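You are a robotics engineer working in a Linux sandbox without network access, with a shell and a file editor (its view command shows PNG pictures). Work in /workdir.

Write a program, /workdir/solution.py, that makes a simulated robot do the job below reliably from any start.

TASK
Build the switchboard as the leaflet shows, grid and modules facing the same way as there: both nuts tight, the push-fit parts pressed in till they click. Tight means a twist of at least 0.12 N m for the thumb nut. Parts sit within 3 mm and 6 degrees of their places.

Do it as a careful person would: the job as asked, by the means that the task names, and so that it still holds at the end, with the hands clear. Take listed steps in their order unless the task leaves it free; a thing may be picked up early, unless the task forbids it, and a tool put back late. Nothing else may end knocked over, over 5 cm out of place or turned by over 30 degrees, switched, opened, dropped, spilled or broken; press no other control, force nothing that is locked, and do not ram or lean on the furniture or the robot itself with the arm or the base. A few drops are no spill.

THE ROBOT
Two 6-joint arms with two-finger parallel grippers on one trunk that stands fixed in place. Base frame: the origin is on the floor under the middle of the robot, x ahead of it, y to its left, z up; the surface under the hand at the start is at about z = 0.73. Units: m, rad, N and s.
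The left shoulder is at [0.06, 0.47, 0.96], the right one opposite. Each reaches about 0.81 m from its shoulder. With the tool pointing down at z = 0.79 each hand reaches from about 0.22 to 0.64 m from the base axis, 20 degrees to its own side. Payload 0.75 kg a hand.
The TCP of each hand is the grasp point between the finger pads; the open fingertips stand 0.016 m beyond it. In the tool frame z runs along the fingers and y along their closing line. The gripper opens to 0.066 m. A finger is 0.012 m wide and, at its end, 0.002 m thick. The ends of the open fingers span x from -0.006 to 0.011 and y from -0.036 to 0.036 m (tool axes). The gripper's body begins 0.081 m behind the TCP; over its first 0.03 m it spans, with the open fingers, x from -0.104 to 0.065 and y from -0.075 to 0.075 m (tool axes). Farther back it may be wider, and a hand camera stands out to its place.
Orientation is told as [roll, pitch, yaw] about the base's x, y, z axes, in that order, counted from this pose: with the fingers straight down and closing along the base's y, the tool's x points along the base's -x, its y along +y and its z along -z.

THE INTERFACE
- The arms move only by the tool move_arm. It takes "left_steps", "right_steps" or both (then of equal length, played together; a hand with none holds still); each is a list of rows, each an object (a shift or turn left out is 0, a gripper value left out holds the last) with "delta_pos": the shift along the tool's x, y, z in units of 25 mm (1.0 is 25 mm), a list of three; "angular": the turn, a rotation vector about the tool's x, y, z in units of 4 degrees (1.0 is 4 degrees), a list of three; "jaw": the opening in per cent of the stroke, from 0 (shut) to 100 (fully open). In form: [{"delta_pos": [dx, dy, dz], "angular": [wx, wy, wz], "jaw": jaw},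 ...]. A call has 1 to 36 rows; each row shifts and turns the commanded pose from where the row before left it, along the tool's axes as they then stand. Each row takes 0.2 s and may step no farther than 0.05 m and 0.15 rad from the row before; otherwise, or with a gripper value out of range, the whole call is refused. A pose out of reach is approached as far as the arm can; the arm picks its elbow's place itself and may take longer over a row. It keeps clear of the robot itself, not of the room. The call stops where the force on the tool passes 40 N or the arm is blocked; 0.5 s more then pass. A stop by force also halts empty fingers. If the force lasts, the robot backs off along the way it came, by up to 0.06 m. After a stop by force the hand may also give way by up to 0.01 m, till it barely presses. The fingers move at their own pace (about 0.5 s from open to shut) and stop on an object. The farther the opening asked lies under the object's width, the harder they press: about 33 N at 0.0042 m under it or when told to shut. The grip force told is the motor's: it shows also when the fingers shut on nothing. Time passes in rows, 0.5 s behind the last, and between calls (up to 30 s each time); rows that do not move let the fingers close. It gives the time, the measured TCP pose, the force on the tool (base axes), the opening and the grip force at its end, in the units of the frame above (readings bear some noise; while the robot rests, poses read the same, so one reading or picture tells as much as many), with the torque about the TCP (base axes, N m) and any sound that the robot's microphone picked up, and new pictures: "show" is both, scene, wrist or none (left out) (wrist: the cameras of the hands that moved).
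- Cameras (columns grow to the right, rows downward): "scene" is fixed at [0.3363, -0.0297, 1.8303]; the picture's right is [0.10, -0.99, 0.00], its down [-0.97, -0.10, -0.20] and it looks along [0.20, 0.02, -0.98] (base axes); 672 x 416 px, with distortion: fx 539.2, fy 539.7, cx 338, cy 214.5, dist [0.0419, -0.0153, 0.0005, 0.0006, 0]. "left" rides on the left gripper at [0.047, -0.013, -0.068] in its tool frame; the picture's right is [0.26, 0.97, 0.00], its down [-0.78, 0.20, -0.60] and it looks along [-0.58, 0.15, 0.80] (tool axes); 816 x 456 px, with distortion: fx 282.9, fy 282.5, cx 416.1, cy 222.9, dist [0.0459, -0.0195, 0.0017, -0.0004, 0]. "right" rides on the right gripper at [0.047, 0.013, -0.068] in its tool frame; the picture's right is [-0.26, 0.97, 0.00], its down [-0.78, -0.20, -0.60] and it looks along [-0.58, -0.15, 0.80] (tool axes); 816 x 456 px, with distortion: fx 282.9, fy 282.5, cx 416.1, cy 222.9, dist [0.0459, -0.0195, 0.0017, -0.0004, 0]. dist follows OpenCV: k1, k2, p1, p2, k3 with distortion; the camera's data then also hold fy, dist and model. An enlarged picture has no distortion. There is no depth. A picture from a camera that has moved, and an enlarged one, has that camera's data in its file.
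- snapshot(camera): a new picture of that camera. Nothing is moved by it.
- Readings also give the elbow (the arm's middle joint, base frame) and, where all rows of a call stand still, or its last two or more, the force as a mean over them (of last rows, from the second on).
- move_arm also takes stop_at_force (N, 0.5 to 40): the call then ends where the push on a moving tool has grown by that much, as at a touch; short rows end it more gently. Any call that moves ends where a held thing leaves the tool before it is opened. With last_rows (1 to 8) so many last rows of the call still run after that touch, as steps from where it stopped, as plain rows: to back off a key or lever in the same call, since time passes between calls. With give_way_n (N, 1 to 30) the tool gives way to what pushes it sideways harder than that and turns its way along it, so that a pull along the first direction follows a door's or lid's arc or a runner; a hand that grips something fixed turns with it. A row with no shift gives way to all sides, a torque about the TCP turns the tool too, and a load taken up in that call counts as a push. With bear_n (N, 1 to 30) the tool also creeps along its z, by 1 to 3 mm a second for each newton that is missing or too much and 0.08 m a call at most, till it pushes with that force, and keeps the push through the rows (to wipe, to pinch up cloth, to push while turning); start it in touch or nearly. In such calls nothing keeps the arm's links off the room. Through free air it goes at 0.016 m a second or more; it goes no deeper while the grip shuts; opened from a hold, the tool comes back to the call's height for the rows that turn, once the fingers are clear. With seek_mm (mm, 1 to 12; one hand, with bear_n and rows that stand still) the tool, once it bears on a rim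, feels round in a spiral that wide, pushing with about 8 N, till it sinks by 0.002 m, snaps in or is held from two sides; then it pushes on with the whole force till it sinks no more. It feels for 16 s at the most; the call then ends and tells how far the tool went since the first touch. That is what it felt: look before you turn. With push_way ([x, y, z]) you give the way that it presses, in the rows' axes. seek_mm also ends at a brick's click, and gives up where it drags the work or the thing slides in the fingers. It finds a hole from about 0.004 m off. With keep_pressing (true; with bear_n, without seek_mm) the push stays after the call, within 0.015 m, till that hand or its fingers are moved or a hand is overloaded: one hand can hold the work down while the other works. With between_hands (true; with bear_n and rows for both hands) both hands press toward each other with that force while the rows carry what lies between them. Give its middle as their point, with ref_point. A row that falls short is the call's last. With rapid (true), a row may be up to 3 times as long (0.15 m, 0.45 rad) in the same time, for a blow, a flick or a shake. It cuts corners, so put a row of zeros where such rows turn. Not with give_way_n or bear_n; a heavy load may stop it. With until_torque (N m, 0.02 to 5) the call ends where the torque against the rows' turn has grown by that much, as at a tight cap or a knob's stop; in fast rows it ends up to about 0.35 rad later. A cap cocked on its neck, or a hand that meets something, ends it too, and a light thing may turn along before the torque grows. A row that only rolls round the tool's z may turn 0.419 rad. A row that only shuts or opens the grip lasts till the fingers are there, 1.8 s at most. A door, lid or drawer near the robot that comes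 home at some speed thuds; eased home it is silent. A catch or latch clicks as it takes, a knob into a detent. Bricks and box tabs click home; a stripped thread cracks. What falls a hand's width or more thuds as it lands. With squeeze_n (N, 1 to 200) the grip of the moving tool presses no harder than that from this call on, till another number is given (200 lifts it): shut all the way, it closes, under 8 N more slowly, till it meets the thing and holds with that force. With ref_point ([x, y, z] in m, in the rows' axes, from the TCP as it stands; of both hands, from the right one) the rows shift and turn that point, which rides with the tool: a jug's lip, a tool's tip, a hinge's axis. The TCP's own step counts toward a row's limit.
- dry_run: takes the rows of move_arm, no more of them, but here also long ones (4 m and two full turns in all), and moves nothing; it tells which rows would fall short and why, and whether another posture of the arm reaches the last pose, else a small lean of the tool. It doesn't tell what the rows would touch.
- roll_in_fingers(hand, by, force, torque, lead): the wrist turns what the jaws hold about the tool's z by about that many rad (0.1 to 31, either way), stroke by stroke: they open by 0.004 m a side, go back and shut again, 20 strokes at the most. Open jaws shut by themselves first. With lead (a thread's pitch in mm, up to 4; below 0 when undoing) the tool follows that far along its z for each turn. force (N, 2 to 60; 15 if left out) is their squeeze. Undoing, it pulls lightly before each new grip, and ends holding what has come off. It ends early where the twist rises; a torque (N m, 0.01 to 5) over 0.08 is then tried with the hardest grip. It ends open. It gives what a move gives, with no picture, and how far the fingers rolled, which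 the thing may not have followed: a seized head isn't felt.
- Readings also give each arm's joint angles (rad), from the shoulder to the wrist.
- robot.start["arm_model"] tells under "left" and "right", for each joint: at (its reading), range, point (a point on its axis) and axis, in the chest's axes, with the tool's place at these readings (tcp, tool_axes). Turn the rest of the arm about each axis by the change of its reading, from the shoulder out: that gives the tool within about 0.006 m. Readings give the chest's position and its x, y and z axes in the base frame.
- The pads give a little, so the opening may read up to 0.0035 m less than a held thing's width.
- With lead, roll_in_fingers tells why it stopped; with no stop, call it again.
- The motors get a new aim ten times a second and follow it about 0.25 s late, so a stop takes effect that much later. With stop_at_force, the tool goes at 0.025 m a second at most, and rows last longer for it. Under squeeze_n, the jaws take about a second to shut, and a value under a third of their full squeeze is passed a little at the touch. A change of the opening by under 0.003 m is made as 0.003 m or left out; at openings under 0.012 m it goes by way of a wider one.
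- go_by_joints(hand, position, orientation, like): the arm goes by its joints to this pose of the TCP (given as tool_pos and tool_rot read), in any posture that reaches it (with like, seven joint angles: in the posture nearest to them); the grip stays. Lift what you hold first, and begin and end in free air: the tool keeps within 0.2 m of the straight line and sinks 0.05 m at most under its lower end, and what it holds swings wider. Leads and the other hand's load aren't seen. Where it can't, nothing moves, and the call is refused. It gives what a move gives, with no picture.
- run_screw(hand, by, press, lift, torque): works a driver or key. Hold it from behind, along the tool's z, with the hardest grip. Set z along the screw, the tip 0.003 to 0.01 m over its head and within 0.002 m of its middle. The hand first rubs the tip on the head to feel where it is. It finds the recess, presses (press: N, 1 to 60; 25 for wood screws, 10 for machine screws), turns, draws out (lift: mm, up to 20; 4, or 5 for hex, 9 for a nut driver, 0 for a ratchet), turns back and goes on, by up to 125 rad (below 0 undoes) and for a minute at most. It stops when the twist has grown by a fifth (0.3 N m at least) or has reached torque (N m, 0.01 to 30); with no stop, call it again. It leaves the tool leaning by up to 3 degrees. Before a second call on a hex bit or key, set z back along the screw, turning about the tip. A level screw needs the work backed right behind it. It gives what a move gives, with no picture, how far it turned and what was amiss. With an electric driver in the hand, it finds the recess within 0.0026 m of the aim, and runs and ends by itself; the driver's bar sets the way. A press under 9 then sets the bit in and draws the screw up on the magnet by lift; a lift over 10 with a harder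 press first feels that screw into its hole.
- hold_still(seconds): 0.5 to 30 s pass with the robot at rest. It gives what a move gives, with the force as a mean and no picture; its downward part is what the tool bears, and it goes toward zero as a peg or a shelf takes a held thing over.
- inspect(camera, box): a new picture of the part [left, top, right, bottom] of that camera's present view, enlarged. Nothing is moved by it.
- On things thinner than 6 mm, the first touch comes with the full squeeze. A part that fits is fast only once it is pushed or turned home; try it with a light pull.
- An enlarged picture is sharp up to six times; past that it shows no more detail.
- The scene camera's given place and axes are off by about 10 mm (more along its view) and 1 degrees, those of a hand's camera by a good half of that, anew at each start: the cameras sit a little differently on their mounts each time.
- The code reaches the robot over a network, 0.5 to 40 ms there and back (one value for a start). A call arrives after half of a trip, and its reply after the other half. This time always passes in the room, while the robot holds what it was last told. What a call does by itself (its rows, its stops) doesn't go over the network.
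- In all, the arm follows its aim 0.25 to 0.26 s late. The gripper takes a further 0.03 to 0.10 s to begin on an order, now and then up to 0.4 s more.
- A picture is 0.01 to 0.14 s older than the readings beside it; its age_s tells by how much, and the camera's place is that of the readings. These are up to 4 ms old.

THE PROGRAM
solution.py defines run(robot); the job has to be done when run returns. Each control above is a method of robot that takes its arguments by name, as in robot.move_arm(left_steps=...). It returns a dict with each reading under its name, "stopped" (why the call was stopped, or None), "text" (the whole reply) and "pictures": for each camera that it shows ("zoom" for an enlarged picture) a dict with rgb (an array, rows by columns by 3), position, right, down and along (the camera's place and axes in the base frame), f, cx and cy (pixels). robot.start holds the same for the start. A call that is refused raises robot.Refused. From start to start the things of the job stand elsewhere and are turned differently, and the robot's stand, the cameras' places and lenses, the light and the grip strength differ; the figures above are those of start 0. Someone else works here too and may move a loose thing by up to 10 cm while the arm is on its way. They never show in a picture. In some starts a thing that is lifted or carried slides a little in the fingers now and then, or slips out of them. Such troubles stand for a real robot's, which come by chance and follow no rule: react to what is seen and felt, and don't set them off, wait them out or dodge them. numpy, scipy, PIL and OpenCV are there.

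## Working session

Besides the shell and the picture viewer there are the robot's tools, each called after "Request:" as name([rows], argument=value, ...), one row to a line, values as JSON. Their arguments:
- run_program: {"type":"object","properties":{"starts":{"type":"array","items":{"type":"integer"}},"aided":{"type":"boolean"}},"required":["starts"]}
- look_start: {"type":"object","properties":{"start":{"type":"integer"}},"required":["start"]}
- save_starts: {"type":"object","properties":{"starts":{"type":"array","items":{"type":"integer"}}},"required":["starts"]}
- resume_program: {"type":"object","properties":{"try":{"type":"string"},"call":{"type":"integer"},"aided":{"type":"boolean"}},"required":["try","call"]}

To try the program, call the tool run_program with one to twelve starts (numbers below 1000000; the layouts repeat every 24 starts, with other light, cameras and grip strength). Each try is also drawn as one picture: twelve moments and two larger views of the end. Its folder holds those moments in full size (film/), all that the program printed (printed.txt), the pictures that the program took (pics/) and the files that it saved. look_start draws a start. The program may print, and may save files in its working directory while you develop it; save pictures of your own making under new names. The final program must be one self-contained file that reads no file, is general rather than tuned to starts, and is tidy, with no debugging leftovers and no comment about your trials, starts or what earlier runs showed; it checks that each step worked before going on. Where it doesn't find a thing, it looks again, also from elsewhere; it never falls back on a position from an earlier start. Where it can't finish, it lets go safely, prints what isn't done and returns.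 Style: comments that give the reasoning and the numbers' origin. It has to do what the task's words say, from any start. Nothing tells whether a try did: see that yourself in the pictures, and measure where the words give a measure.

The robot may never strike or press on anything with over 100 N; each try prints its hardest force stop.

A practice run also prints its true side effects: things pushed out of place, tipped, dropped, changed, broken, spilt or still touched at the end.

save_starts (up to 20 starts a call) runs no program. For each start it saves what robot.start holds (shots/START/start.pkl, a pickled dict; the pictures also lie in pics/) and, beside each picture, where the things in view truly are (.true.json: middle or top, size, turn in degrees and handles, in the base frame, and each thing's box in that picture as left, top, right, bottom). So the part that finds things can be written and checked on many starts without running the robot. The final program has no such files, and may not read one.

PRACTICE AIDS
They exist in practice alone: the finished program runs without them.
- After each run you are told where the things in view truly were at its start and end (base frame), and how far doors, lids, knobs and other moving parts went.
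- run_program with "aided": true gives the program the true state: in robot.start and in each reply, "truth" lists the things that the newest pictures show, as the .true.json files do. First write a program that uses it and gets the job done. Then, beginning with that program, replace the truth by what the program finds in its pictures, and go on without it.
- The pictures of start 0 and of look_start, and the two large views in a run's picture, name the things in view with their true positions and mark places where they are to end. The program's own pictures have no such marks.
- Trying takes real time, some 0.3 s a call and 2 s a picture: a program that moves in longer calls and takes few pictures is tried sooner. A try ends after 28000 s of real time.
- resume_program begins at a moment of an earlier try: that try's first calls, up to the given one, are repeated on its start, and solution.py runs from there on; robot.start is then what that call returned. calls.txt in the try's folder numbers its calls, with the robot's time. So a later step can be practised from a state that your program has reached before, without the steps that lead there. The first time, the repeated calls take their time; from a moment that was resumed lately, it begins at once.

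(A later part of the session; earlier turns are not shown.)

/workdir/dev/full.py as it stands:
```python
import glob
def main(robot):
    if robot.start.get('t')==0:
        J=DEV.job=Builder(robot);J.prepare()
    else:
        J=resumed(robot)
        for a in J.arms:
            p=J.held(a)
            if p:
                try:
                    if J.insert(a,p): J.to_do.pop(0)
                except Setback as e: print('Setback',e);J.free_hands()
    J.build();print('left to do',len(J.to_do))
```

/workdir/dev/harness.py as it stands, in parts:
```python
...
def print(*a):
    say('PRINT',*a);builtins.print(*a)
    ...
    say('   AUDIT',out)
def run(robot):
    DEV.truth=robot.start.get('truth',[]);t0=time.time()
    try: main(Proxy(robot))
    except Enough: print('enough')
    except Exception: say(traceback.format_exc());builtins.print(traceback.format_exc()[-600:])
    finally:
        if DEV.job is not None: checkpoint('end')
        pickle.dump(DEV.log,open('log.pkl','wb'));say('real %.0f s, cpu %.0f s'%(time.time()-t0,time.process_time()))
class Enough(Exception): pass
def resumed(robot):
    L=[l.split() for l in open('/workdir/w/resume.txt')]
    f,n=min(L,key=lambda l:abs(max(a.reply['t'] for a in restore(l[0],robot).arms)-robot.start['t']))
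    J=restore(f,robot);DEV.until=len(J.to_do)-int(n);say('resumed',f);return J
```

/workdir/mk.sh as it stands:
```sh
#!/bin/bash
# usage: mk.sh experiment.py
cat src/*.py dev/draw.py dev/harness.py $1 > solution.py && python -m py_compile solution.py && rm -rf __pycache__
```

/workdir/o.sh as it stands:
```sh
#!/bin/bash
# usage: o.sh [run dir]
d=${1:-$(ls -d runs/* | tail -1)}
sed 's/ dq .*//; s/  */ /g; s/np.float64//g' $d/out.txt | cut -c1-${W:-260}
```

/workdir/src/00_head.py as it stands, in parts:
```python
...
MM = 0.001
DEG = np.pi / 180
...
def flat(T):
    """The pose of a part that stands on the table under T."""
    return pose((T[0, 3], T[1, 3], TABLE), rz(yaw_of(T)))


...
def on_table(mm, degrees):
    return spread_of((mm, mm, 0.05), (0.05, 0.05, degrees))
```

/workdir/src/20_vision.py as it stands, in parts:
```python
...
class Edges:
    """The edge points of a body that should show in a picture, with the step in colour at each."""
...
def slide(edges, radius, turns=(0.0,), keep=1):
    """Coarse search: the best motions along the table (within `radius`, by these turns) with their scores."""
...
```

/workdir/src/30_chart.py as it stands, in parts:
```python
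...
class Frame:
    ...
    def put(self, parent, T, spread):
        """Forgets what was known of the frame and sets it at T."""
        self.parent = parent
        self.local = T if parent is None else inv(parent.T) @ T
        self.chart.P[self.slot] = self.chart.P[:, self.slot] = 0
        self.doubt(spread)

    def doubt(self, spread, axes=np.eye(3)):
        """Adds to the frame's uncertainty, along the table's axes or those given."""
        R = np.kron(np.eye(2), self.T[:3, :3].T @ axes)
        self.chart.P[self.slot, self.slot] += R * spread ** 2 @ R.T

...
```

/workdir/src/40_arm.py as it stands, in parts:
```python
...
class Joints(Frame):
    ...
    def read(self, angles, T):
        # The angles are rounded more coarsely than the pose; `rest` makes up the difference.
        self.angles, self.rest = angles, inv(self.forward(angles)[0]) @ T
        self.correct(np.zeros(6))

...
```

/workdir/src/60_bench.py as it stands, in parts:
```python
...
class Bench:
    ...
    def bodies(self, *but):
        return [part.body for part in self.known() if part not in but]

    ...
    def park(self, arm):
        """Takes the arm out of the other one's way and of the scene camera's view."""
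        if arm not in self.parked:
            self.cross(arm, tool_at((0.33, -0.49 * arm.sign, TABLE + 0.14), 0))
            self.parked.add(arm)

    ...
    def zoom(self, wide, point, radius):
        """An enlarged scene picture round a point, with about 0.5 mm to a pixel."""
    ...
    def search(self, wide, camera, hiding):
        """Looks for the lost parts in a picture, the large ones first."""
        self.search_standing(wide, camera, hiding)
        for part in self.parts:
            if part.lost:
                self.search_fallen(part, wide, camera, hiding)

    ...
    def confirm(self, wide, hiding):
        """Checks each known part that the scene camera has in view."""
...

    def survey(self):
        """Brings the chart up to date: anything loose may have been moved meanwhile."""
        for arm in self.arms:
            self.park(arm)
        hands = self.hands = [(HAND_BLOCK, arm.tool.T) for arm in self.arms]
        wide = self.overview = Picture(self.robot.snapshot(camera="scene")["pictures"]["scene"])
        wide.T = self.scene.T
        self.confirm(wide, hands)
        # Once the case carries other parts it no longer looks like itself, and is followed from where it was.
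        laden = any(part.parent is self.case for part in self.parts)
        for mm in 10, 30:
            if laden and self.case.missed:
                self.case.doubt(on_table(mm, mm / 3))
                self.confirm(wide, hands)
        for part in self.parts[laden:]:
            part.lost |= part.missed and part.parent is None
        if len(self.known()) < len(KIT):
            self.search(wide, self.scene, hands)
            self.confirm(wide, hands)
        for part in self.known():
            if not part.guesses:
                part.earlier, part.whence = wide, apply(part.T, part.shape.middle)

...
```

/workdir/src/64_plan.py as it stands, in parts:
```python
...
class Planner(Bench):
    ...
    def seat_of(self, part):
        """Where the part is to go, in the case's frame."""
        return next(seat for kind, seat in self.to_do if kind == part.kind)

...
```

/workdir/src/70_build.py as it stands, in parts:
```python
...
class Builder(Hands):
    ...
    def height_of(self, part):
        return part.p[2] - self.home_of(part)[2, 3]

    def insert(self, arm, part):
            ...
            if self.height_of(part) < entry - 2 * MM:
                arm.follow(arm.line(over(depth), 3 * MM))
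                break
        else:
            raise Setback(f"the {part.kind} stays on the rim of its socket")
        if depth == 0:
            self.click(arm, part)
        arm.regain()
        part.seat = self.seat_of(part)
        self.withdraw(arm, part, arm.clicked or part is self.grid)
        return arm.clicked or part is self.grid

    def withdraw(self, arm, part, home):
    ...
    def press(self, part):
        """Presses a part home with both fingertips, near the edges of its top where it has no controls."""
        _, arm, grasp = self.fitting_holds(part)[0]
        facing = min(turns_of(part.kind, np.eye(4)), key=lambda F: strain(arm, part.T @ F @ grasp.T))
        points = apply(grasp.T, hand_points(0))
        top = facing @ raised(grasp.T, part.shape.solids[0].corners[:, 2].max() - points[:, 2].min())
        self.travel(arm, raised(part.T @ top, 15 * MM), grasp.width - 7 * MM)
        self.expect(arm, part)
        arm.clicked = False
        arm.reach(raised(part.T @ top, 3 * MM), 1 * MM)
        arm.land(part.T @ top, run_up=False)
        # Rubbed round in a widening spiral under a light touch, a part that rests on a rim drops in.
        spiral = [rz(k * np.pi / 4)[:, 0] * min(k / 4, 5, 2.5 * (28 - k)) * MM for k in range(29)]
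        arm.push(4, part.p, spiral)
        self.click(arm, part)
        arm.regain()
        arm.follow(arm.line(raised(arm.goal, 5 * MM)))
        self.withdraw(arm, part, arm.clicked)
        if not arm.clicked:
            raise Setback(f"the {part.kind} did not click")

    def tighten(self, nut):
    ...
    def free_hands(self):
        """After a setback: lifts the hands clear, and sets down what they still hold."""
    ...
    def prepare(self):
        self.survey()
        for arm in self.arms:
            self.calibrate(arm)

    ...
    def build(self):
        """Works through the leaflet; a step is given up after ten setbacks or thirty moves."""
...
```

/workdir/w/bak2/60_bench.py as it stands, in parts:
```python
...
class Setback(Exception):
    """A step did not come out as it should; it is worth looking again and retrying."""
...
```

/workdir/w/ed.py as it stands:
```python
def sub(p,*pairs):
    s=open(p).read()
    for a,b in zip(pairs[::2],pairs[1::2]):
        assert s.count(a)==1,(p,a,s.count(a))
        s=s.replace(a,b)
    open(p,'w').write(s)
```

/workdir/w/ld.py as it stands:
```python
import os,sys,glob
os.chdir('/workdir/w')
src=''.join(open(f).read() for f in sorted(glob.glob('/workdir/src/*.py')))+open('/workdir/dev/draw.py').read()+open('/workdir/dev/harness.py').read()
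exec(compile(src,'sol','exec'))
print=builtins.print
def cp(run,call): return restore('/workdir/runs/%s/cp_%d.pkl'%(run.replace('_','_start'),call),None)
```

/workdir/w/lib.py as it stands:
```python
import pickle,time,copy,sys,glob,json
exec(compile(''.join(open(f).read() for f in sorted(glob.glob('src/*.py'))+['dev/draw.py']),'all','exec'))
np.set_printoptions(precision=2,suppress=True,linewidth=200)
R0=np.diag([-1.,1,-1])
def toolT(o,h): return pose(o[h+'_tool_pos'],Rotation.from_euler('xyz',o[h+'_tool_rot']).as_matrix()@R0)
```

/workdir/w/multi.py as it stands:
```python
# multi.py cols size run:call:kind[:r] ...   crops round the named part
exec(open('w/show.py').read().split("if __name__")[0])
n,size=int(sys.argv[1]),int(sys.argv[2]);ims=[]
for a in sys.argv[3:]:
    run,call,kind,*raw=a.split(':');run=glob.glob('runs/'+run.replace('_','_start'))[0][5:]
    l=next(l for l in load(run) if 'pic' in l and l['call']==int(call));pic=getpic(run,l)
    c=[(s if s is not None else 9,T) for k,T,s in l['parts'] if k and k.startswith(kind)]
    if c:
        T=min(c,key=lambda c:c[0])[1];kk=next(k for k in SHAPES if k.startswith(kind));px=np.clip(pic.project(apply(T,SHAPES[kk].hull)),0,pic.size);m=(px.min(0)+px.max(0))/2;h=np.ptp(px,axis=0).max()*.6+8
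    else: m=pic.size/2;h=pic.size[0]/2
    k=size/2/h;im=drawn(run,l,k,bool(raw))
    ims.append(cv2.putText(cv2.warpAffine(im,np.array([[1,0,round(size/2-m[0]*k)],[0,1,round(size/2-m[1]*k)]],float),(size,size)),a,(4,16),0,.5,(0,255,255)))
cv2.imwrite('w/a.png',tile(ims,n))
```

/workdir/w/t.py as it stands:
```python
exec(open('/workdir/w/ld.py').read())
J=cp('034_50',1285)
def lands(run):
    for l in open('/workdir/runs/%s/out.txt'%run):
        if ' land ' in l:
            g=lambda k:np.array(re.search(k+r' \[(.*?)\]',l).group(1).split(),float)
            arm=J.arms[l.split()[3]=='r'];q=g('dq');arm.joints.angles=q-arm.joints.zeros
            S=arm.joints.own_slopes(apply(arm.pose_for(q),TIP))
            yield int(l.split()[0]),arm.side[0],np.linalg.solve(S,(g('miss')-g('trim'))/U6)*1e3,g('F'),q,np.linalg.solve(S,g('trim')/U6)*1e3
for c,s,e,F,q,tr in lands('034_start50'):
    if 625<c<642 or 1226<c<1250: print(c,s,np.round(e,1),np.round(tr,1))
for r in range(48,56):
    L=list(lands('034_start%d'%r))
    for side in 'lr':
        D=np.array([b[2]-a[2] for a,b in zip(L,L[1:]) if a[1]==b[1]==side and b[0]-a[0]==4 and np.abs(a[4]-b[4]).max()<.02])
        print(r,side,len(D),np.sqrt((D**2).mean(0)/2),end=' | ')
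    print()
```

```bash
cd /workdir && cat > w/e.py <<'EOF'
exec(open('/workdir/w/ed.py').read())
sub('/workdir/src/60_bench.py','''        # Once the case carries other parts it no longer looks like itself, and is followed from where it was.
        laden = any(part.parent is self.case for part in self.parts)
        for mm in 10, 30:
            if laden and self.case.missed:
                self.case.doubt(on_table(mm, mm / 3))
                self.confirm(wide, hands)
''','''        laden = any(part.parent is self.case for part in self.parts)
        if laden and self.case.missed:
            self.follow_case(wide)
''','''    def survey(self):
''','''    def follow_case(self, wide):
        """With other parts in it the case no longer looks like itself; the uppermost is sought round its last place."""
        top, was = [part for part in self.parts[:3] if part.seat is not None][-1], self.case.T
        edges = Edges(self.zoom(wide, top.p, 0.2), *top.body, self.bodies(top) + self.hands)
        for T in [was, *[flat(D @ was) for _, D in slide(edges, 0.11, np.arange(-30, 31, 3) * DEG, 3)], was]:
            if self.case.missed:
                self.case.put(None, T, on_table(10, 4))
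                self.confirm(wide, self.hands)

    def survey(self):
''')
sub('/workdir/src/70_build.py','''        part.seat = self.seat_of(part)
''','''        part.seat, part.fallen = self.seat_of(part), False
''','''        return arm.clicked or part is self.grid
''','''        return arm.clicked or part is self.grid and self.height_of(part) < 1.5 * MM
''','''        if not arm.clicked:
            raise Setback(f"the {part.kind} did not click")
''','''        # Silent under the full push, it is either held up by a rim or was home already.
        if not arm.clicked and self.height_of(part) > 0.8 * MM:
            raise Setback(f"the {part.kind} did not click")
''','''        for arm in self.arms:
            self.park(arm)

''','''
    def retire(self):
        """Leaves the hands empty and clear of the work."""
        try:
            if self.to_do:
                self.free_hands()
            for arm in self.arms:
                self.park(arm)
        except (Setback, self.robot.Refused) as error:
            print(f"The hands could not be cleared: {error}.")

''')
open('/workdir/src/90_run.py','w').write('''
def run(robot):
    builder = Builder(robot)
    try:
        builder.prepare()
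        builder.build()
    except (Setback, robot.Refused) as error:
        print(f"Stopped: {error}.")
    finally:
        builder.retire()
    print("Not done: " + ", ".join(kind for kind, _ in builder.to_do) if builder.to_do else "The switchboard is built.")
''')
sub('/workdir/dev/full.py',"J.build();","J.build();J.retire();")
EOF
python w/e.py; ./mk.sh dev/full.py; tail -32 src/70_build.py | head -20
```

```text
        if any(part.lost and (not part.sought or part.kind in ("case", self.to_do[0][0])) for part in self.parts):
            self.scout()
        for part in self.parts:
            part.sought = part.lost

    def build(self):
        """Works through the leaflet; a step is given up after ten setbacks or thirty moves."""
        moves, setback = 0, False
        while self.to_do and self.setbacks < 10 and moves < 30:
            steps = len(self.to_do)
            try:
                if setback:
                    self.free_hands()
                self.take_stock()
                self.advance()
                setback = False
            except Setback as error:
                print(f"Setback: {error}.")
                setback = True
            moves, self.setbacks = (moves + 1, self.setbacks + setback) if len(self.to_do) == steps else (0, 0)
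```

Request:
run_program(starts=[56,57,58,59,60,61,62,63], aided=true)

```text
start 56: the program ran to its end; ended at 1382 s after 1347 calls; force stops 0; side effects: none; picture: runs/038_start56/film.png
truly, at the start (base frame, m): switchboard case middle [0.635, -0.024, 0.755], turned -88.0 degrees; module grid middle [0.711, 0.201, 0.737], turned -93.0 degrees; red terminal bar middle [0.497, 0.119, 0.738], turned -78.0 degrees; black terminal bar middle [0.469, 0.04, 0.738], turned -94.0 degrees; thumb nut middle [0.508, -0.02, 0.735], turned -51.0 degrees; thumb nut middle [0.408, -0.165, 0.735], turned -59.0 degrees; pilot module middle [0.554, -0.248, 0.746], turned -76.0 degrees; switch module middle [0.67, 0.356, 0.747], turned -112.0 degrees; switch module middle [0.47, 0.249, 0.747], turned -94.0 degrees; fan regulator middle [0.554, -0.187, 0.749], turned -74.0 degrees; fuse module middle [0.519, -0.334, 0.746], turned -87.0 degrees; switch module middle [0.561, 0.204, 0.747], turned -75.0 degrees; outlet module middle [0.494, 0.313, 0.745], turned -75.0 degrees; outlet module middle [0.366, 0.116, 0.745], turned -80.0 degrees; switch module middle [0.564, 0.132, 0.747], turned -76.0 degrees; regulator knob middle [0.396, -0.229, 0.737], turned -98.0 degrees
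truly, at the end (base frame, m): switchboard case middle [0.348, -0.007, 0.755], turned -88.0 degrees; module grid middle [0.348, -0.007, 0.773], turned -88.0 degrees; thumb nut middle [0.351, -0.093, 0.775], turned 111.0 degrees; pilot module middle [0.381, 0.057, 0.774], turned -88.0 degrees; switch module middle [0.314, -0.07, 0.775], turned -89.0 degrees; switch module middle [0.382, 0.031, 0.775], turned -89.0 degrees; fan regulator middle [0.383, -0.031, 0.777], turned -88.0 degrees; fuse module middle [0.384, -0.068, 0.775], turned -88.0 degrees; switch module middle [0.382, 0.006, 0.775], turned -88.0 degrees; outlet module middle [0.312, 0.017, 0.773], turned -88.0 degrees; outlet module middle [0.313, -0.032, 0.773], turned -89.0 degrees; switch module middle [0.311, 0.055, 0.775], turned -88.0 degrees; regulator knob middle [0.383, -0.031, 0.795], turned -64.0 degrees; cover plate middle [0.348, -0.007, 0.777], turned -88.0 degrees
Setback: the outlet is not where it was.
left to do 0

start 57: the program ran to its end; ended at 1492 s after 1527 calls; force stops 0; side effects: none; picture: runs/038_start57/film.png
truly, at the start (base frame, m): switchboard case middle [0.633, -0.012, 0.755], turned -69.0 degrees; module grid middle [0.696, 0.27, 0.737], turned -100.0 degrees; red terminal bar middle [0.452, -0.08, 0.738], turned -82.0 degrees; black terminal bar middle [0.494, -0.057, 0.738], turned -85.0 degrees; thumb nut middle [0.414, -0.104, 0.735], turned -84.0 degrees; thumb nut middle [0.456, -0.191, 0.735], turned -95.0 degrees; pilot module middle [0.564, -0.235, 0.746], turned -80.0 degrees; switch module middle [0.543, 0.337, 0.747], turned -79.0 degrees; switch module middle [0.49, 0.201, 0.747], turned -114.0 degrees; fan regulator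 middle [0.553, -0.182, 0.749], turned -88.0 degrees; fuse module middle [0.562, -0.362, 0.746], turned -117.0 degrees; switch module middle [0.559, 0.198, 0.747], turned -95.0 degrees; outlet module middle [0.385, 0.213, 0.745], turned -119.0 degrees; outlet module middle [0.445, 0.131, 0.745], turned -79.0 degrees; switch module middle [0.457, 0.063, 0.747], turned -61.0 degrees; regulator knob middle [0.391, -0.142, 0.737], turned -96.0 degrees
truly, at the end (base frame, m): switchboard case middle [0.356, -0.012, 0.755], turned -89.0 degrees; module grid middle [0.356, -0.011, 0.773], turned -89.0 degrees; thumb nut middle [0.358, -0.098, 0.775], turned -55.0 degrees; pilot module middle [0.389, 0.052, 0.774], turned -88.0 degrees; switch module middle [0.39, 0.001, 0.775], turned -89.0 degrees; switch module middle [0.322, -0.074, 0.775], turned -89.0 degrees; fan regulator middle [0.391, -0.036, 0.777], turned -88.0 degrees; fuse module middle [0.392, -0.073, 0.775], turned -89.0 degrees; switch module middle [0.319, 0.051, 0.775], turned -89.0 degrees; outlet module middle [0.321, -0.036, 0.773], turned -89.0 degrees; outlet module middle [0.32, 0.013, 0.773], turned -89.0 degrees; switch module middle [0.39, 0.026, 0.775], turned -89.0 degrees; regulator knob middle [0.391, -0.036, 0.795], turned -66.0 degrees; cover plate middle [0.356, -0.012, 0.777], turned -89.0 degrees
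Setback: the case is not where it was.
Setback: the black bar stays on the rim of its socket.
left to do 0

start 58: the program ran to its end; ended at 2155 s after 2226 calls; force stops 0; side effects: none; picture: runs/038_start58/film.png
truly, at the start (base frame, m): switchboard case middle [0.615, -0.013, 0.755], turned -95.0 degrees; module grid middle [0.694, 0.259, 0.737], turned -98.0 degrees; red terminal bar middle [0.459, -0.003, 0.738], turned -97.0 degrees; black terminal bar middle [0.498, -0.048, 0.738], turned -85.0 degrees; thumb nut middle [0.505, -0.151, 0.735], turned -80.0 degrees; thumb nut middle [0.538, -0.218, 0.735], turned -97.0 degrees; pilot module middle [0.58, -0.296, 0.746], turned -57.0 degrees; switch module middle [0.559, 0.315, 0.747], turned -107.0 degrees; switch module middle [0.504, 0.19, 0.747], turned -118.0 degrees; fan regulator middle [0.435, -0.095, 0.749], turned -57.0 degrees; fuse module middle [0.449, -0.304, 0.746], turned -99.0 degrees; switch module middle [0.486, 0.126, 0.747], turned -81.0 degrees; outlet module middle [0.483, 0.274, 0.745], turned -95.0 degrees; outlet module middle [0.41, 0.173, 0.745], turned -92.0 degrees; switch module middle [0.572, 0.149, 0.747], turned -91.0 degrees; regulator knob middle [0.487, -0.205, 0.737], turned -82.0 degrees
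truly, at the end (base frame, m): switchboard case middle [0.35, 0.0, 0.755], turned -92.0 degrees; module grid middle [0.351, 0.001, 0.773], turned -92.0 degrees; pilot module middle [0.388, 0.062, 0.774], turned -92.0 degrees; switch module middle [0.314, -0.061, 0.775], turned -92.0 degrees; switch module middle [0.318, 0.064, 0.775], turned -92.0 degrees; fan regulator middle [0.385, -0.026, 0.777], turned -92.0 degrees; fuse module middle [0.384, -0.063, 0.775], turned -92.0 degrees; switch module middle [0.387, 0.036, 0.775], turned -92.0 degrees; outlet module middle [0.317, 0.026, 0.773], turned -92.0 degrees; outlet module middle [0.315, -0.023, 0.773], turned -92.0 degrees; switch module middle [0.386, 0.01, 0.775], turned -92.0 degrees; regulator knob middle [0.385, -0.026, 0.795], turned -55.0 degrees; cover plate middle [0.35, 0.0, 0.777], turned -92.0 degrees
Setback: the black bar stays on the rim of its socket.
Setback: the black bar stays on the rim of its socket.
Setback: the black bar stays on the rim of its socket.
Setback: the fingers did not get round the nut.
Setback: the nut is not where it was.
left to do 0

start 59: the program ran to its end; ended at 1318 s after 1341 calls; force stops 0; side effects: none; picture: runs/038_start59/film.png
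truly, at the start (base frame, m): switchboard case middle [0.625, -0.028, 0.755], turned -97.0 degrees; module grid middle [0.704, 0.24, 0.737], turned -92.0 degrees; red terminal bar middle [0.474, 0.021, 0.738], turned -125.0 degrees; black terminal bar middle [0.469, -0.079, 0.738], turned -105.0 degrees; thumb nut middle [0.472, -0.148, 0.735], turned -74.0 degrees; thumb nut middle [0.393, -0.062, 0.735], turned -100.0 degrees; pilot module middle [0.591, -0.289, 0.746], turned -98.0 degrees; switch module middle [0.581, 0.312, 0.747], turned -88.0 degrees; switch module middle [0.484, 0.254, 0.747], turned -104.0 degrees; fan regulator middle [0.555, -0.186, 0.749], turned -63.0 degrees; fuse module middle [0.439, -0.296, 0.746], turned -93.0 degrees; switch module middle [0.571, 0.211, 0.747], turned -88.0 degrees; outlet module middle [0.503, 0.33, 0.745], turned -83.0 degrees; outlet module middle [0.465, 0.19, 0.745], turned -125.0 degrees; switch module middle [0.567, 0.128, 0.747], turned -129.0 degrees; regulator knob middle [0.433, -0.237, 0.737], turned -112.0 degrees
truly, at the end (base frame, m): switchboard case middle [0.358, -0.007, 0.755], turned -91.0 degrees; module grid middle [0.358, -0.006, 0.773], turned -91.0 degrees; thumb nut middle [0.356, -0.093, 0.775], turned -47.0 degrees; pilot module middle [0.394, 0.056, 0.774], turned -91.0 degrees; switch module middle [0.393, 0.004, 0.775], turned -91.0 degrees; switch module middle [0.393, 0.03, 0.775], turned -91.0 degrees; fan regulator middle [0.392, -0.032, 0.777], turned -92.0 degrees; fuse module middle [0.391, -0.069, 0.775], turned -91.0 degrees; switch module middle [0.321, -0.068, 0.775], turned -91.0 degrees; outlet module middle [0.323, 0.019, 0.773], turned -91.0 degrees; outlet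 module middle [0.322, -0.03, 0.773], turned -92.0 degrees; switch module middle [0.324, 0.057, 0.775], turned -91.0 degrees; regulator knob middle [0.392, -0.032, 0.795], turned -81.0 degrees; cover plate middle [0.358, -0.007, 0.777], turned -91.0 degrees
left to do 0

start 60: the program ran to its end; ended at 1350 s after 1330 calls; force stops 0; side effects: none; picture: runs/038_start60/film.png
truly, at the start (base frame, m): switchboard case middle [0.643, -0.014, 0.755], turned -107.0 degrees; module grid middle [0.696, 0.223, 0.737], turned -90.0 degrees; red terminal bar middle [0.495, 0.131, 0.738], turned -116.0 degrees; black terminal bar middle [0.5, 0.027, 0.738], turned -90.0 degrees; thumb nut middle [0.479, -0.137, 0.735], turned -81.0 degrees; thumb nut middle [0.444, -0.111, 0.735], turned -114.0 degrees; pilot module middle [0.576, -0.308, 0.746], turned -80.0 degrees; switch module middle [0.66, 0.361, 0.747], turned -65.0 degrees; switch module middle [0.566, 0.25, 0.747], turned -84.0 degrees; fan regulator middle [0.568, -0.196, 0.749], turned -85.0 degrees; fuse module middle [0.509, -0.317, 0.746], turned -99.0 degrees; switch module middle [0.579, 0.199, 0.747], turned -85.0 degrees; outlet module middle [0.366, 0.167, 0.745], turned -53.0 degrees; outlet module middle [0.476, 0.253, 0.745], turned -59.0 degrees; switch module middle [0.566, 0.154, 0.747], turned -92.0 degrees; regulator knob middle [0.383, -0.189, 0.737], turned -81.0 degrees
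truly, at the end (base frame, m): switchboard case middle [0.349, -0.001, 0.755], turned -91.0 degrees; module grid middle [0.349, 0.0, 0.773], turned -91.0 degrees; thumb nut middle [0.348, -0.087, 0.775], turned -75.0 degrees; pilot module middle [0.385, 0.062, 0.774], turned -90.0 degrees; switch module middle [0.313, -0.062, 0.775], turned -91.0 degrees; switch module middle [0.384, 0.01, 0.775], turned -91.0 degrees; fan regulator middle [0.383, -0.027, 0.777], turned -91.0 degrees; fuse module middle [0.383, -0.063, 0.775], turned -91.0 degrees; switch module middle [0.384, 0.036, 0.775], turned -91.0 degrees; outlet module middle [0.313, -0.024, 0.773], turned -91.0 degrees; outlet module middle [0.314, 0.025, 0.773], turned -91.0 degrees; switch module middle [0.315, 0.063, 0.775], turned -91.0 degrees; regulator knob middle [0.383, -0.027, 0.795], turned -52.0 degrees; cover plate middle [0.349, -0.001, 0.777], turned -91.0 degrees
left to do 0

start 61: the program ran to its end; ended at 1331 s after 1275 calls; force stops 0; side effects: none; picture: runs/038_start61/film.png
truly, at the start (base frame, m): switchboard case middle [0.624, 0.0, 0.755], turned -100.0 degrees; module grid middle [0.722, 0.231, 0.737], turned -89.0 degrees; red terminal bar middle [0.433, -0.014, 0.738], turned -72.0 degrees; black terminal bar middle [0.508, -0.064, 0.738], turned -89.0 degrees; thumb nut middle [0.463, -0.086, 0.735], turned -71.0 degrees; thumb nut middle [0.412, -0.12, 0.735], turned -94.0 degrees; pilot module middle [0.547, -0.253, 0.746], turned -102.0 degrees; switch module middle [0.615, 0.359, 0.747], turned -86.0 degrees; switch module middle [0.467, 0.262, 0.747], turned -108.0 degrees; fan regulator middle [0.559, -0.174, 0.749], turned -85.0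 degrees; fuse module middle [0.512, -0.337, 0.746], turned -82.0 degrees; switch module middle [0.607, 0.226, 0.747], turned -105.0 degrees; outlet module middle [0.385, 0.269, 0.745], turned -105.0 degrees; outlet module middle [0.396, 0.173, 0.745], turned -80.0 degrees; switch module middle [0.488, 0.026, 0.747], turned -97.0 degrees; regulator knob middle [0.368, -0.192, 0.737], turned -91.0 degrees
truly, at the end (base frame, m): switchboard case middle [0.354, 0.003, 0.755], turned -92.0 degrees; module grid middle [0.354, 0.004, 0.773], turned -92.0 degrees; pilot module middle [0.391, 0.065, 0.774], turned -92.0 degrees; switch module middle [0.316, -0.057, 0.775], turned -93.0 degrees; switch module middle [0.321, 0.068, 0.775], turned -92.0 degrees; fan regulator middle [0.388, -0.023, 0.777], turned -92.0 degrees; fuse module middle [0.386, -0.06, 0.775], turned -92.0 degrees; switch module middle [0.39, 0.039, 0.775], turned -92.0 degrees; outlet module middle [0.318, -0.019, 0.773], turned -92.0 degrees; outlet module middle [0.32, 0.03, 0.773], turned -93.0 degrees; switch module middle [0.389, 0.013, 0.775], turned -92.0 degrees; regulator knob middle [0.388, -0.023, 0.795], turned -62.0 degrees; cover plate middle [0.354, 0.003, 0.777], turned -92.0 degrees
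left to do 0

start 62: the program ran to its end; ended at 1320 s after 1339 calls; force stops 0; side effects: none; picture: runs/038_start62/film.png
truly, at the start (base frame, m): switchboard case middle [0.636, -0.009, 0.755], turned -100.0 degrees; module grid middle [0.685, 0.221, 0.737], turned -93.0 degrees; red terminal bar middle [0.496, 0.043, 0.738], turned -75.0 degrees; black terminal bar middle [0.452, -0.05, 0.738], turned -92.0 degrees; thumb nut middle [0.451, -0.133, 0.735], turned -91.0 degrees; thumb nut middle [0.497, -0.222, 0.735], turned -91.0 degrees; pilot module middle [0.545, -0.285, 0.746], turned -65.0 degrees; switch module middle [0.515, 0.323, 0.747], turned -64.0 degrees; switch module middle [0.552, 0.262, 0.747], turned -104.0 degrees; fan regulator middle [0.548, -0.202, 0.749], turned -102.0 degrees; fuse module middle [0.469, -0.314, 0.746], turned -104.0 degrees; switch module middle [0.491, 0.153, 0.747], turned -79.0 degrees; outlet module middle [0.41, 0.226, 0.745], turned -120.0 degrees; outlet module middle [0.417, 0.113, 0.745], turned -117.0 degrees; switch module middle [0.558, 0.17, 0.747], turned -90.0 degrees; regulator knob middle [0.388, -0.13, 0.737], turned -113.0 degrees
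truly, at the end (base frame, m): switchboard case middle [0.349, 0.0, 0.755], turned -92.0 degrees; module grid middle [0.349, 0.001, 0.773], turned -93.0 degrees; thumb nut middle [0.346, -0.086, 0.775], turned -115.0 degrees; pilot module middle [0.387, 0.062, 0.774], turned -92.0 degrees; switch module middle [0.385, 0.011, 0.775], turned -93.0 degrees; switch module middle [0.317, 0.065, 0.775], turned -92.0 degrees; fan regulator middle [0.383, -0.026, 0.777], turned -92.0 degrees; fuse module middle [0.382, -0.063, 0.775], turned -93.0 degrees; switch module middle [0.386, 0.036, 0.775], turned -93.0 degrees; outlet module middle [0.313, -0.022, 0.773], turned -93.0 degrees; outlet module middle [0.316, 0.027, 0.773], turned -93.0 degrees; switch module middle [0.312, -0.06, 0.775], turned -93.0 degrees; regulator knob middle [0.383, -0.026, 0.795], turned -115.0 degrees; cover plate middle [0.349, 0.001, 0.777], turned -92.0 degrees
left to do 0

start 63: the program ran to its end; ended at 1373 s after 1363 calls; force stops 0; side effects: none; picture: runs/038_start63/film.png
truly, at the start (base frame, m): switchboard case middle [0.632, 0.015, 0.755], turned -90.0 degrees; module grid middle [0.698, 0.234, 0.737], turned -90.0 degrees; red terminal bar middle [0.455, 0.069, 0.738], turned -93.0 degrees; black terminal bar middle [0.513, -0.002, 0.738], turned -98.0 degrees; thumb nut middle [0.425, -0.039, 0.735], turned -98.0 degrees; thumb nut middle [0.573, -0.25, 0.735], turned -93.0 degrees; pilot module middle [0.546, -0.144, 0.746], turned -102.0 degrees; switch module middle [0.647, 0.361, 0.747], turned -89.0 degrees; switch module middle [0.507, 0.175, 0.747], turned -114.0 degrees; fan regulator middle [0.433, -0.112, 0.749], turned -69.0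 degrees; fuse module middle [0.52, -0.327, 0.746], turned -96.0 degrees; switch module middle [0.54, 0.247, 0.747], turned -72.0 degrees; outlet module middle [0.467, 0.317, 0.745], turned -54.0 degrees; outlet module middle [0.435, 0.142, 0.745], turned -99.0 degrees; switch module middle [0.511, 0.072, 0.747], turned -98.0 degrees; regulator knob middle [0.49, -0.279, 0.737], turned -92.0 degrees
truly, at the end (base frame, m): switchboard case middle [0.35, -0.001, 0.755], turned -90.0 degrees; module grid middle [0.35, 0.0, 0.773], turned -90.0 degrees; thumb nut middle [0.35, -0.087, 0.775], turned 150.0 degrees; pilot module middle [0.385, 0.063, 0.774], turned -90.0 degrees; switch module middle [0.314, -0.062, 0.775], turned -90.0 degrees; switch module middle [0.315, 0.063, 0.775], turned -90.0 degrees; fan regulator middle [0.385, -0.026, 0.777], turned -90.0 degrees; fuse module middle [0.384, -0.062, 0.775], turned -90.0 degrees; switch module middle [0.385, 0.037, 0.775], turned -90.0 degrees; outlet module middle [0.315, 0.025, 0.773], turned -90.0 degrees; outlet module middle [0.315, -0.024, 0.773], turned -90.0 degrees; switch module middle [0.385, 0.011, 0.775], turned -90.0 degrees; regulator knob middle [0.385, -0.026, 0.795], turned -7.0 degrees; cover plate middle [0.35, -0.001, 0.777], turned -90.0 degrees
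Setback: the outlet slipped out of the fingers.
Setback: the nut is not where it was.
left to do 0
```

```bash
cd /workdir && cp -r src w/bak3; for s in 57 58; do echo "-- $s"; W=150 ./o.sh runs/038_start$s | awk '/## insert .*black/{f=1} f{print} f&&/PRINT/{exit}' | grep -E '##|REL|land|look' | sed 's/look \[[^]]*\]//; s/trim.*//; s/HELD.*//' | head -22; done
```

```text
-- 57
 359 338.2 ## insert right black bar@(325,-261)
 361 346.1  cas:78 red:88 bla:80 
 361 346.1 REL black bar [ 0.2 -1.6 36.5 -0.4 0.2 0.4]
 363 347.8  cas:75 red:83 bla:85 
 363 347.8 REL black bar [ 0.6 -0.5 14.7 -0.2 0.1 0. ]
 366 350.5 land r tip [322.4 -15.1 26.3] miss [-0.2 0. -0.7 0.1 -0.2 0.1] F [0.9 1.1 1.3] 
 367 350.5  cas:70 red:80 bla:80 
 367 350.5 REL black bar [-0. -0.3 9.5 0.1 -0.1 -0.2]
 369 352.5 land r tip [323. -14.8 21.5] miss [ 0.4 0.3 2.1 -0. -0.2 -0.1] F [-0.8 -0.5 4.7] 
 370 352.5  cas:74 red:81 bla:80 
 370 352.5 REL black bar [-0.3 0.5 4.8 0.1 0. -0.1]
 373 355.2 land r tip [322.1 -14.8 26.3] miss [-0.4 0.2 -0.5 -0. 0.2 0.1] F [1. 0.4 0.5] 
 374 355.2  cas:71 red:83 bla:81 
 374 355.2 REL black bar [-0.1 -0.5 9.7 -0.2 -0.2 0. ]
 377 358.0 land r tip [321.9 -15.4 25.7] miss [-0.7 -0.4 -1.1 -0.2 0.1 0.1] F [-0.4 0.5 0.3] 
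 378 358.0  cas:80 red:82 bla:82 
 378 358.0 REL black bar [ 0.5 -0.7 9.1 -0.2 -0.5 -0.1]
 381 360.8 land r tip [322.6 -14.5 26.2] miss [ 0. 0.4 -0.5 0.2 -0.1 0.2] F [0.5 0.1 0.3] 
 382 360.8  cas:75 red:83 bla:84 
 382 360.8 REL black bar [-0.2 -0. 9.9 0.3 -0.6 0.2]
 384 362.8 land r tip [323.9 -13.7 21.5] miss [ 1.4 0.9 2.7 0.1 0. -0.1] F [-0.5 0. 4.7] 
 385 362.8  cas:73 red:84 bla:86 
-- 58
 259 258.1 ## insert right black bar@(318,-175)
 261 261.9  cas:50 gri:6 out:84 swi:48 red:36 bla:68 
 261 261.9 REL black bar [-0.1 0.8 35.9 1.3 -0.1 0. ]
 261 261.9  cas:72 gri:6 out:87 swi:48 red:75 bla:72 
 263 263.9  cas:77 gri:12 swi:73 red:77 bla:77 
 263 263.9 REL black bar [-2. 1.4 16.8 0.3 0.6 0. ]
 266 266.7 land r tip [324.6 -4.1 27. ] miss [-0.6 -0.2 -0.9 -0.1 -0. 0.2] F [1. 0.9 0.4] 
 267 266.7  cas:72 gri:4 swi:75 red:83 bla:73 
 267 266.7 REL black bar [ 0.2 -0.5 9.7 0.1 -0.1 0.2]
 270 269.8 land r tip [325.1 -3.8 27.4] miss [-0.1 -0. -0.4 0. 0.2 -0.1] F [0.2 0. 0.8] 
 271 269.8  cas:78 gri:5 swi:75 red:85 bla:73 
 271 269.8 REL black bar [ 0.2 0.2 9.9 -0.1 0. -0.1]
 273 271.8 land r tip [325.5 -3.8 21.9] miss [ 0.3 -0.1 1.7 0. 0.1 -0.2] F [-0.6 -0.4 4.1] 
 274 271.8  cas:75 gri:4 swi:72 red:82 bla:73 
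 274 271.8 REL black bar [-0. 0.4 4.6 -0. 0.1 -0.1]
 277 274.7 land r tip [324.9 -3.8 26.9] miss [-0.3 -0. -0.9 0.2 -0.2 0.1] F [0.8 2. 0.7] 
 278 274.7  cas:73 gri:9 swi:78 red:85 bla:73 
 278 274.7 REL black bar [ 0. -0.2 9.4 0.1 0.2 0. ]
 280 276.7 land r tip [325.4 -3.1 22. ] miss [ 0.2 0.7 1.7 -0. 0. 0. ] F [-3.6 -5.1 3.4] 
 281 276.7  cas:74 gri:8 swi:76 red:78 bla:74 
 281 276.7 REL black bar [-0.7 0.3 4.7 -0.1 -0.1 0.1]
 284 279.7 land r tip [324.9 -4.2 26.7] miss [-0.4 -0.4 -1. 0.1 0.1 0.2] F [0. 1.3 0.7] 
```

```bash
cd /workdir && cat > w/ins.py <<'EOF'
import re,glob,sys,numpy as np
kind=sys.argv[1]
for d in sorted(sum((glob.glob('/workdir/runs/%s_*'%r) for r in sys.argv[2:]),[])):
    L=open(d+'/out.txt').read().split('\n');on=False;out=''
    for l in L:
        g=lambda k:np.array(re.search(k+r' \[(.*?)\]',l).group(1).split(),float)
        if '##' in l:
            on='## insert' in l and kind in l
            if on: out+='\n   '+l.split()[5][:3]+' ';F=0;z0=None
        elif on and ' land ' in l: F=g('F')[2];z=g('tip')[2]
        elif on and 'REL' in l and F:
            r=g('')
            if r[2]<float({'bar':7.5}.get(kind,13)) and r[2]>1: out+='(%.1f %.1f h%.1f F%d) '%(*r[:3],F);z0=z-r[2]
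        elif on and 'heard' in l: out+='SNAP';on=False
        elif on and ' tip ' in l and z0 is not None: out+='%.1f/%d '%(g('tip')[2]-z0,g('F')[2])
    print(d[-11:],out[:420])
EOF
python w/ins.py bar 038 | cut -c1-220
```

```text
038_start56 
   red (0.1 -0.4 h2.9 F3) 2.8/5 2.8/5 2.5/8 2.4/13 SNAP
   bla (0.3 0.0 h3.6 F3) 3.4/6 2.6/7 2.5/12 2.0/14 SNAP
038_start57 
   red (0.1 0.1 h3.4 F2) 3.3/5 3.3/5 3.1/9 2.9/11 SNAP
   bla (-0.3 0.5 h4.8 F4) (-1.2 1.2 h4.9 F4) (-0.0 0.3 h4.9 F4) (-0.7 1.1 h4.7 F4) 
   bla (-0.7 0.7 h4.7 F3) (-1.1 1.0 h4.4 F2) 4.0/5 3.9/5 2.1/9 2.0/12 1.7/15 1.8/18 SNAP
038_start58 
   red (0.7 0.3 h2.8 F1) 1.9/10 1.9/8 SNAP
   bla (-0.0 0.4 h4.6 F4) (-0.7 0.3 h4.7 F3) (0.2 0.3 h4.5 F13) (0.1 0.2 h4.5 F2) 
   bla (0.2 -0.5 h4.8 F5) (-0.5 0.4 h4.7 F6) (-0.4 0.3 h4.7 F3) (-0.5 0.3 h4.6 F4) 
   bla (-0.0 0.1 h4.5 F3) (0.9 -0.3 h4.7 F3) (-0.8 -0.1 h4.8 F9) (-0.2 0.2 h4.6 F3) 
   bla (-0.8 -0.1 h4.5 F3) 4.1/5 4.1/5 4.1/10 4.1/19 4.1/20 4.1/19 4.1/22 4.1/25 4.1/28 4.2/31 4.2/0 45.9/-2 47.0/-1 (-0.2 0
038_start59 
   red (-0.8 -0.3 h3.0 F4) 2.9/5 2.9/6 2.5/14 SNAP
   bla (0.2 -0.2 h2.8 F3) 2.8/3 2.8/2 2.6/8 2.4/12 SNAP
038_start60 
   red (-0.7 0.0 h3.4 F1) 3.1/6 3.1/5 3.0/7 SNAP
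   bla (0.3 0.1 h3.1 F2) 3.0/7 2.9/7 2.8/10 SNAP
038_start61 
   red (0.5 -0.3 h3.2 F0) 2.9/5 2.9/5 2.3/13 SNAP
   bla (-0.2 -0.3 h3.2 F3) 2.3/14 2.3/13 SNAP
038_start62 
   red (-0.2 -0.1 h3.0 F0) 2.7/5 2.7/4 2.5/9 SNAP
   bla (-0.0 -0.0 h3.0 F2) 3.1/5 3.1/4 2.6/14 SNAP
038_start63 
   red (1.3 1.3 h5.6 F3) (-0.6 0.4 h3.8 F2) SNAP
   bla (-0.4 0.1 h3.0 F2) 2.6/5 2.6/5 2.6/11 SNAP
```

```bash
cd /workdir && python w/multi.py 2 640 038_57:370:black 038_57:370:black:r 038_58:274:black 038_58:274:black:r
```

```text
(no output)
```

View /workdir/w/a.png

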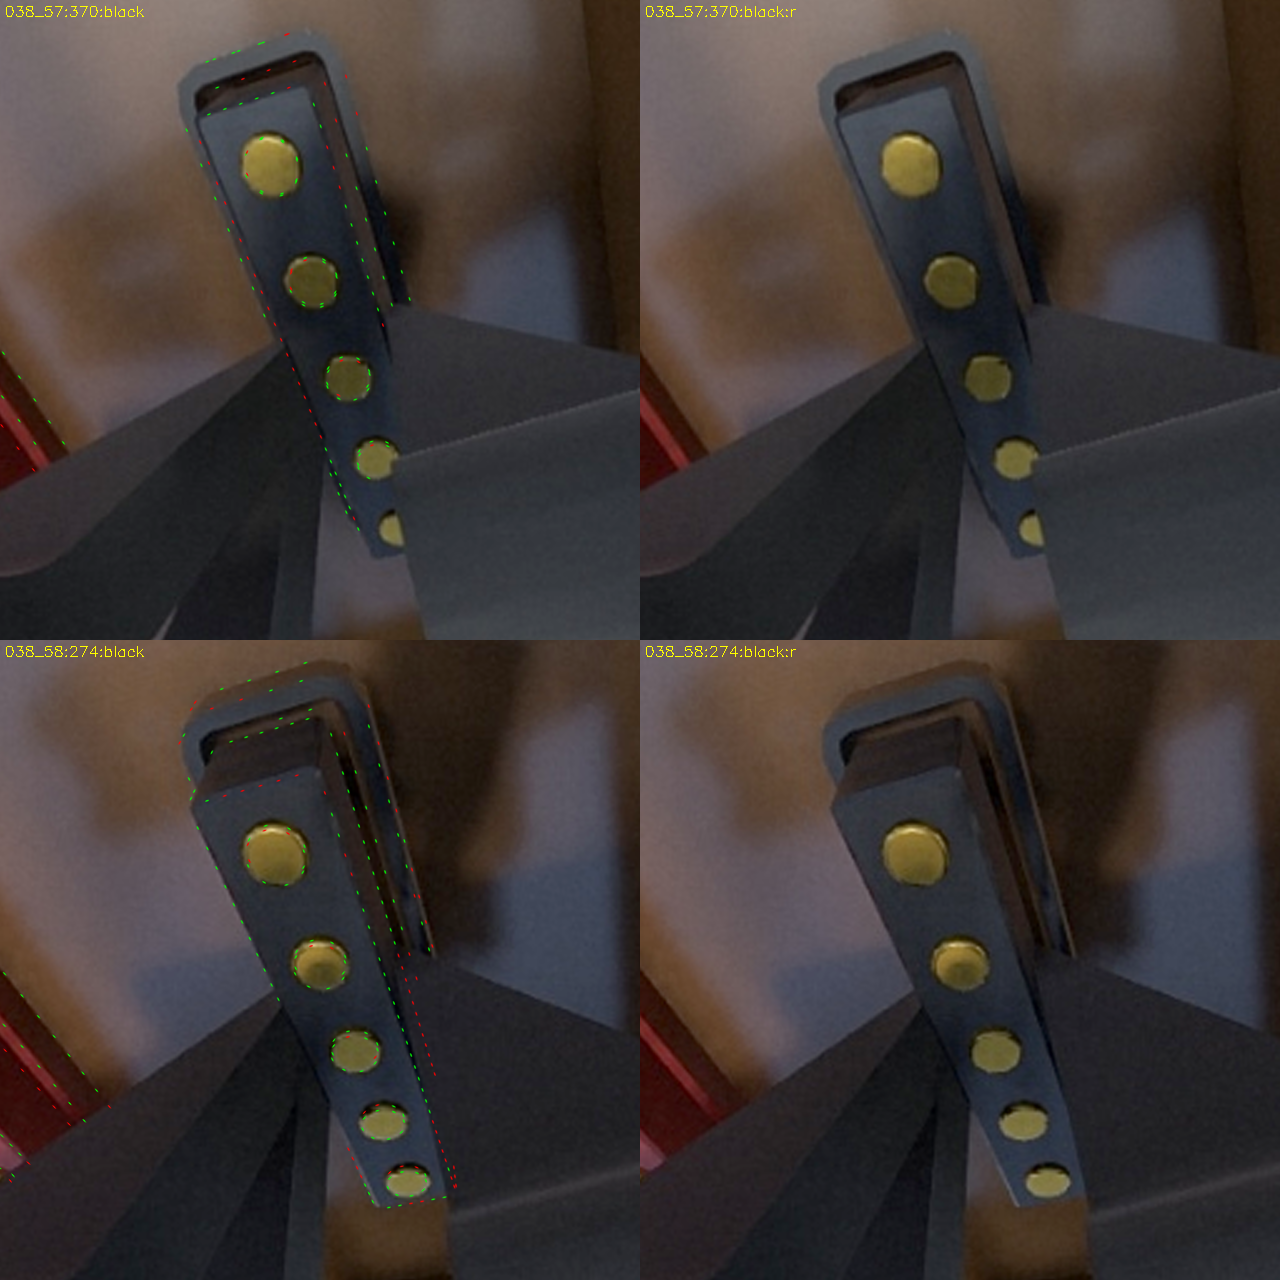

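```bash
cd /workdir && for k in outlet regul switch pilot fuse knob nut grid; do echo "$k: $(sed 's/get(kind,13)/get(kind,15.2 if kind!="grid" else 17)/' w/ins.py > w/t.py; python w/t.py $k 038 034 | grep -v start | grep -oE 'h[0-9.]+ F-?[0-9]+\) [0-9.]+/' | sed 's/h//; s/ F.*) /:/; s/\///' | sort -n | awk '{a[NR]=$0} END{printf "n=%d  %s %s .. %s .. %s %s %s", NR,a[1],a[2],a[int(NR/2)],a[NR-2],a[NR-1],a[NR]}')"; done; python w/t.py i 038 034 | grep -E 'h1[01]\.[0-9] F[3-9]' | cut -c1-200 | head; for s in 57 58 63; do echo "-- $s"; W=140 ./o.sh runs/038_start$s | grep -B5 -E 'PRINT.*(case|nut)' | grep -vE 'move_arm' | sed 's/look \[[^]]*\]//; s/trim.*//' ; done
```

```text
outlet: n=28  7.2:1.2 7.2:1.3 .. 8.3:1.3 .. 9.4:1.1 10.0:1.0 14.1:1.1
regul: n=14  7.3:1.2 7.7:1.2 .. 8.5:1.1 .. 9.1:1.3 9.1:1.7 9.4:1.1
switch: n=56  4.7:1.5 5.9:1.2 .. 8.2:2.1 .. 9.5:1.2 9.5:1.3 9.8:1.7
pilot: n=14  4.3:1.3 5.8:1.5 .. 7.8:1.6 .. 8.9:1.3 9.3:1.0 9.3:1.3
fuse: n=14  7.6:1.4 7.8:1.1 .. 8.3:1.4 .. 8.9:1.3 9.0:0.9 9.0:1.7
knob: n=9  1.7:1.5 3.7:1.1 .. 4.8:1.0 .. 5.2:1.7 5.4:2.4 10.7:1.8
nut: n=28  4.2:4.1 6.0:5.9 .. 7.7:6.5 .. 8.7:7.2 8.8:6.4 8.8:6.5
grid: n=14  9.9:0.8 10.5:0.2 .. 11.0:0.6 .. 11.5:1.2 11.9:0.1 15.6:0.4
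-- 57
 286 274.8 l 1 tip [281.2 4. 20.7] err [-1.1 -0. -1.2 -0. 0.2 -0.1] F [ 2. -2.9 -2.4] Tz 0.01 gap 30.0
 287 276.4 l 5 tip [282.6 3.2 61.3] err [ 0.3 -0.8 -0.7 0.1 0.3 -0.1] F [ 0.4 -1. -2.2] Tz 0.03 gap 30.0
 288 277.7 l 4 tip [282. 3.7 111.8] err [-0.3 -0.4 -0.2 -0.2 0.2 -0.1] F [-0.7 0.3 -1.8] Tz -0.01 gap 66.1
 289 277.7  cas:34 fus:84 red:69 bla:84 kno:92 nut:80 nut:84
 289 277.7  cas:30 fus:85 red:69 bla:84 kno:92 nut:80 nut:85
 289 277.7 PRINT Setback: the case is not where it was.
-- 58
 934 871.7 land r tip [349.2 -87.9 45.4] miss [-0.5 0.8 2.3 0.2 -0.2 0. ] F [-2.1 -0.4 15.9] 
 937 874.3 land r tip [350.2 -87.8 45.5] miss [ 0.5 0.9 2.4 0.2 -0.1 0. ] F [-1.2 0.6 16.1] 
 940 877.0 land r tip [348.7 -87.7 45.2] miss [-1. 1. 2.1 0.1 0. 0.2] F [-3. 0.3 17.4] 
 943 879.6 land r tip [350.6 -88.1 45.3] miss [ 0.9 0.6 2.2 0. -0.1 0.2] F [-2. 0.3 16.5] 
 946 882.2 land r tip [349.2 -87.6 45.7] miss [-0.5 1.2 2.6 0.2 0. -0.2] F [-2.6 1. 17.2] 
 946 882.2 PRINT Setback: the fingers did not get round the nut.
--
1313 1236.7 r 1 tip [347.6 -88.1 45.3] err [-0.1 0.3 0. -0. 0. 0.5] F [-0.5 -0.5 0.3] Tz 0.0 gap 14.0
1314 1237.7 r 1 tip [347.6 -88.1 45.3] err [-0.1 0.3 0. -0. 0. 0.4] F [-0.2 -0.1 -0.5] Tz 0.01 gap 29.9
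1315 1237.7  cas:26 gri:85 bla:22 nut:56
1315 1237.7  cas:32 gri:33 bla:31 nut:8
1315 1237.7 PRINT Setback: the nut is not where it was.
-- 63
 109 105.8 ## pick nut@(425,-40) right c0.5 lean12 w15
 110 112.3 l 11 tip [330.2 489.9 140.1] err [ 0.2 -0.1 0.1 0.1 0.1 -0.4] F [ 2. -0.3 -0.4] Tz -0.01 gap 65.9
 111 117.0 r 20 tip [425.4 -37. 43. ] err [-1.1 2.8 -5.5 0.1 1.3 0.3] F [ 0.2 -0.7 0.4] Tz 0.0 gap 39.9
 112 117.0  cas:80 gri:82 cov:58 swi:89 swi:85 swi:61 swi:90 pil:84 red:76 bla:83 nut:1
 112 117.0  cas:80 gri:82 cov:59 swi:90 swi:87 swi:62 swi:90 pil:83 red:79 bla:86 nut:5
 112 117.0 PRINT Setback: the nut is not where it was.
```

```bash
cd /workdir && W=140 ./o.sh runs/038_start58 | awk '$1>=500 && $1<=1420' | grep -E '## (ins|press|tigh|pull)|PRINT|heard|REL nut|TRUTH|AUDIT \[.+\]' | cut -d' ' -f2,4- | awk '/REL nut/{n++; if(n%3) next} {print}' | cut -c1-100 | head -40; python w/show.py 038_start58 $(ls runs/038_start58/ | grep -E '^v09[0-2]' | tail -1 | sed 's/v0//; s/.jpg//'),1315 2
```

```text
510 ## insert right black bar@(312,-179)
540 TRUTH black terminal bar [0.326, -0.004, 0.749] -90.0 0 [0.741, 0.757]
540 ## press black bar@(328,-4)
560 move_arm {} | None | heard: snap
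566 TRUTH black terminal bar [0.326, -0.004, 0.748] -90.0 0 [0.74, 0.756]
672 ## pull_in grid@(697,255)
712 ## insert left grid@(580,261)
741 TRUTH module grid [0.354, -0.004, 0.773] -90.0 0 [0.766, 0.78]
775 ## insert right nut@(542,-225)
783 REL nut [ 1.1 -0.9 14.5 -0.5 -0.3 120. ]
796 REL nut [-0.3 0.2 4.1 -0.4 -0.1 -0. ]
796 TRUTH thumb nut [0.353, -0.091, 0.78] -50.0 0 [0.775, 0.786]
796 ## tighten nut@(355,-92)
898 REL nut [-0.1 -0.1 3.6 -0.5 -0.3 0.2]
946 PRINT Setback: the fingers did not get round the nut.
961 ## tighten nut@(352,-91)
954.0 nut [ 0.1 -0. 2.7 -0.7 -0.8 -0.3]
989.0 nut [ 0.3 -0. 3.3 -0.6 -0.9 -0.4]
1040.9 nut [ 0.2 -0.2 2.3 -0.7 -0.9 -0.6]
1092.4 nut [ 0.1 -0.2 1.5 -0.7 -0.9 -0.5]
1144.8 nut [ 0.1 -0.2 0.6 -0.7 -0.9 -0.5]
1202.8 nut [ 0.1 -0.3 0.2 -0.9 -0.9 -0.5]
1237.7 Setback: the nut is not where it was.
1245.8 tighten nut@(349,-91)
1256.2 nut [ 0.3 -0.1 0.5 -0.9 -0.9 -0.9]
1305.4 nut [ 0.3 -0.2 0.4 -0.9 -1. -0.9]
1330.9 nut [ 0.3 -0.3 0.1 -1. -1. -0.9]Traceback (most recent call last):
  File "/workdir/w/show.py", line 19, in <module>
    ims=[drawn(run,L[int(c.rstrip('r'))],k,c.endswith('r')) for c in cs]
                     ~~~^^^^^^^^^^^^^^^
ValueError: invalid literal for int() with base 10: ''
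```

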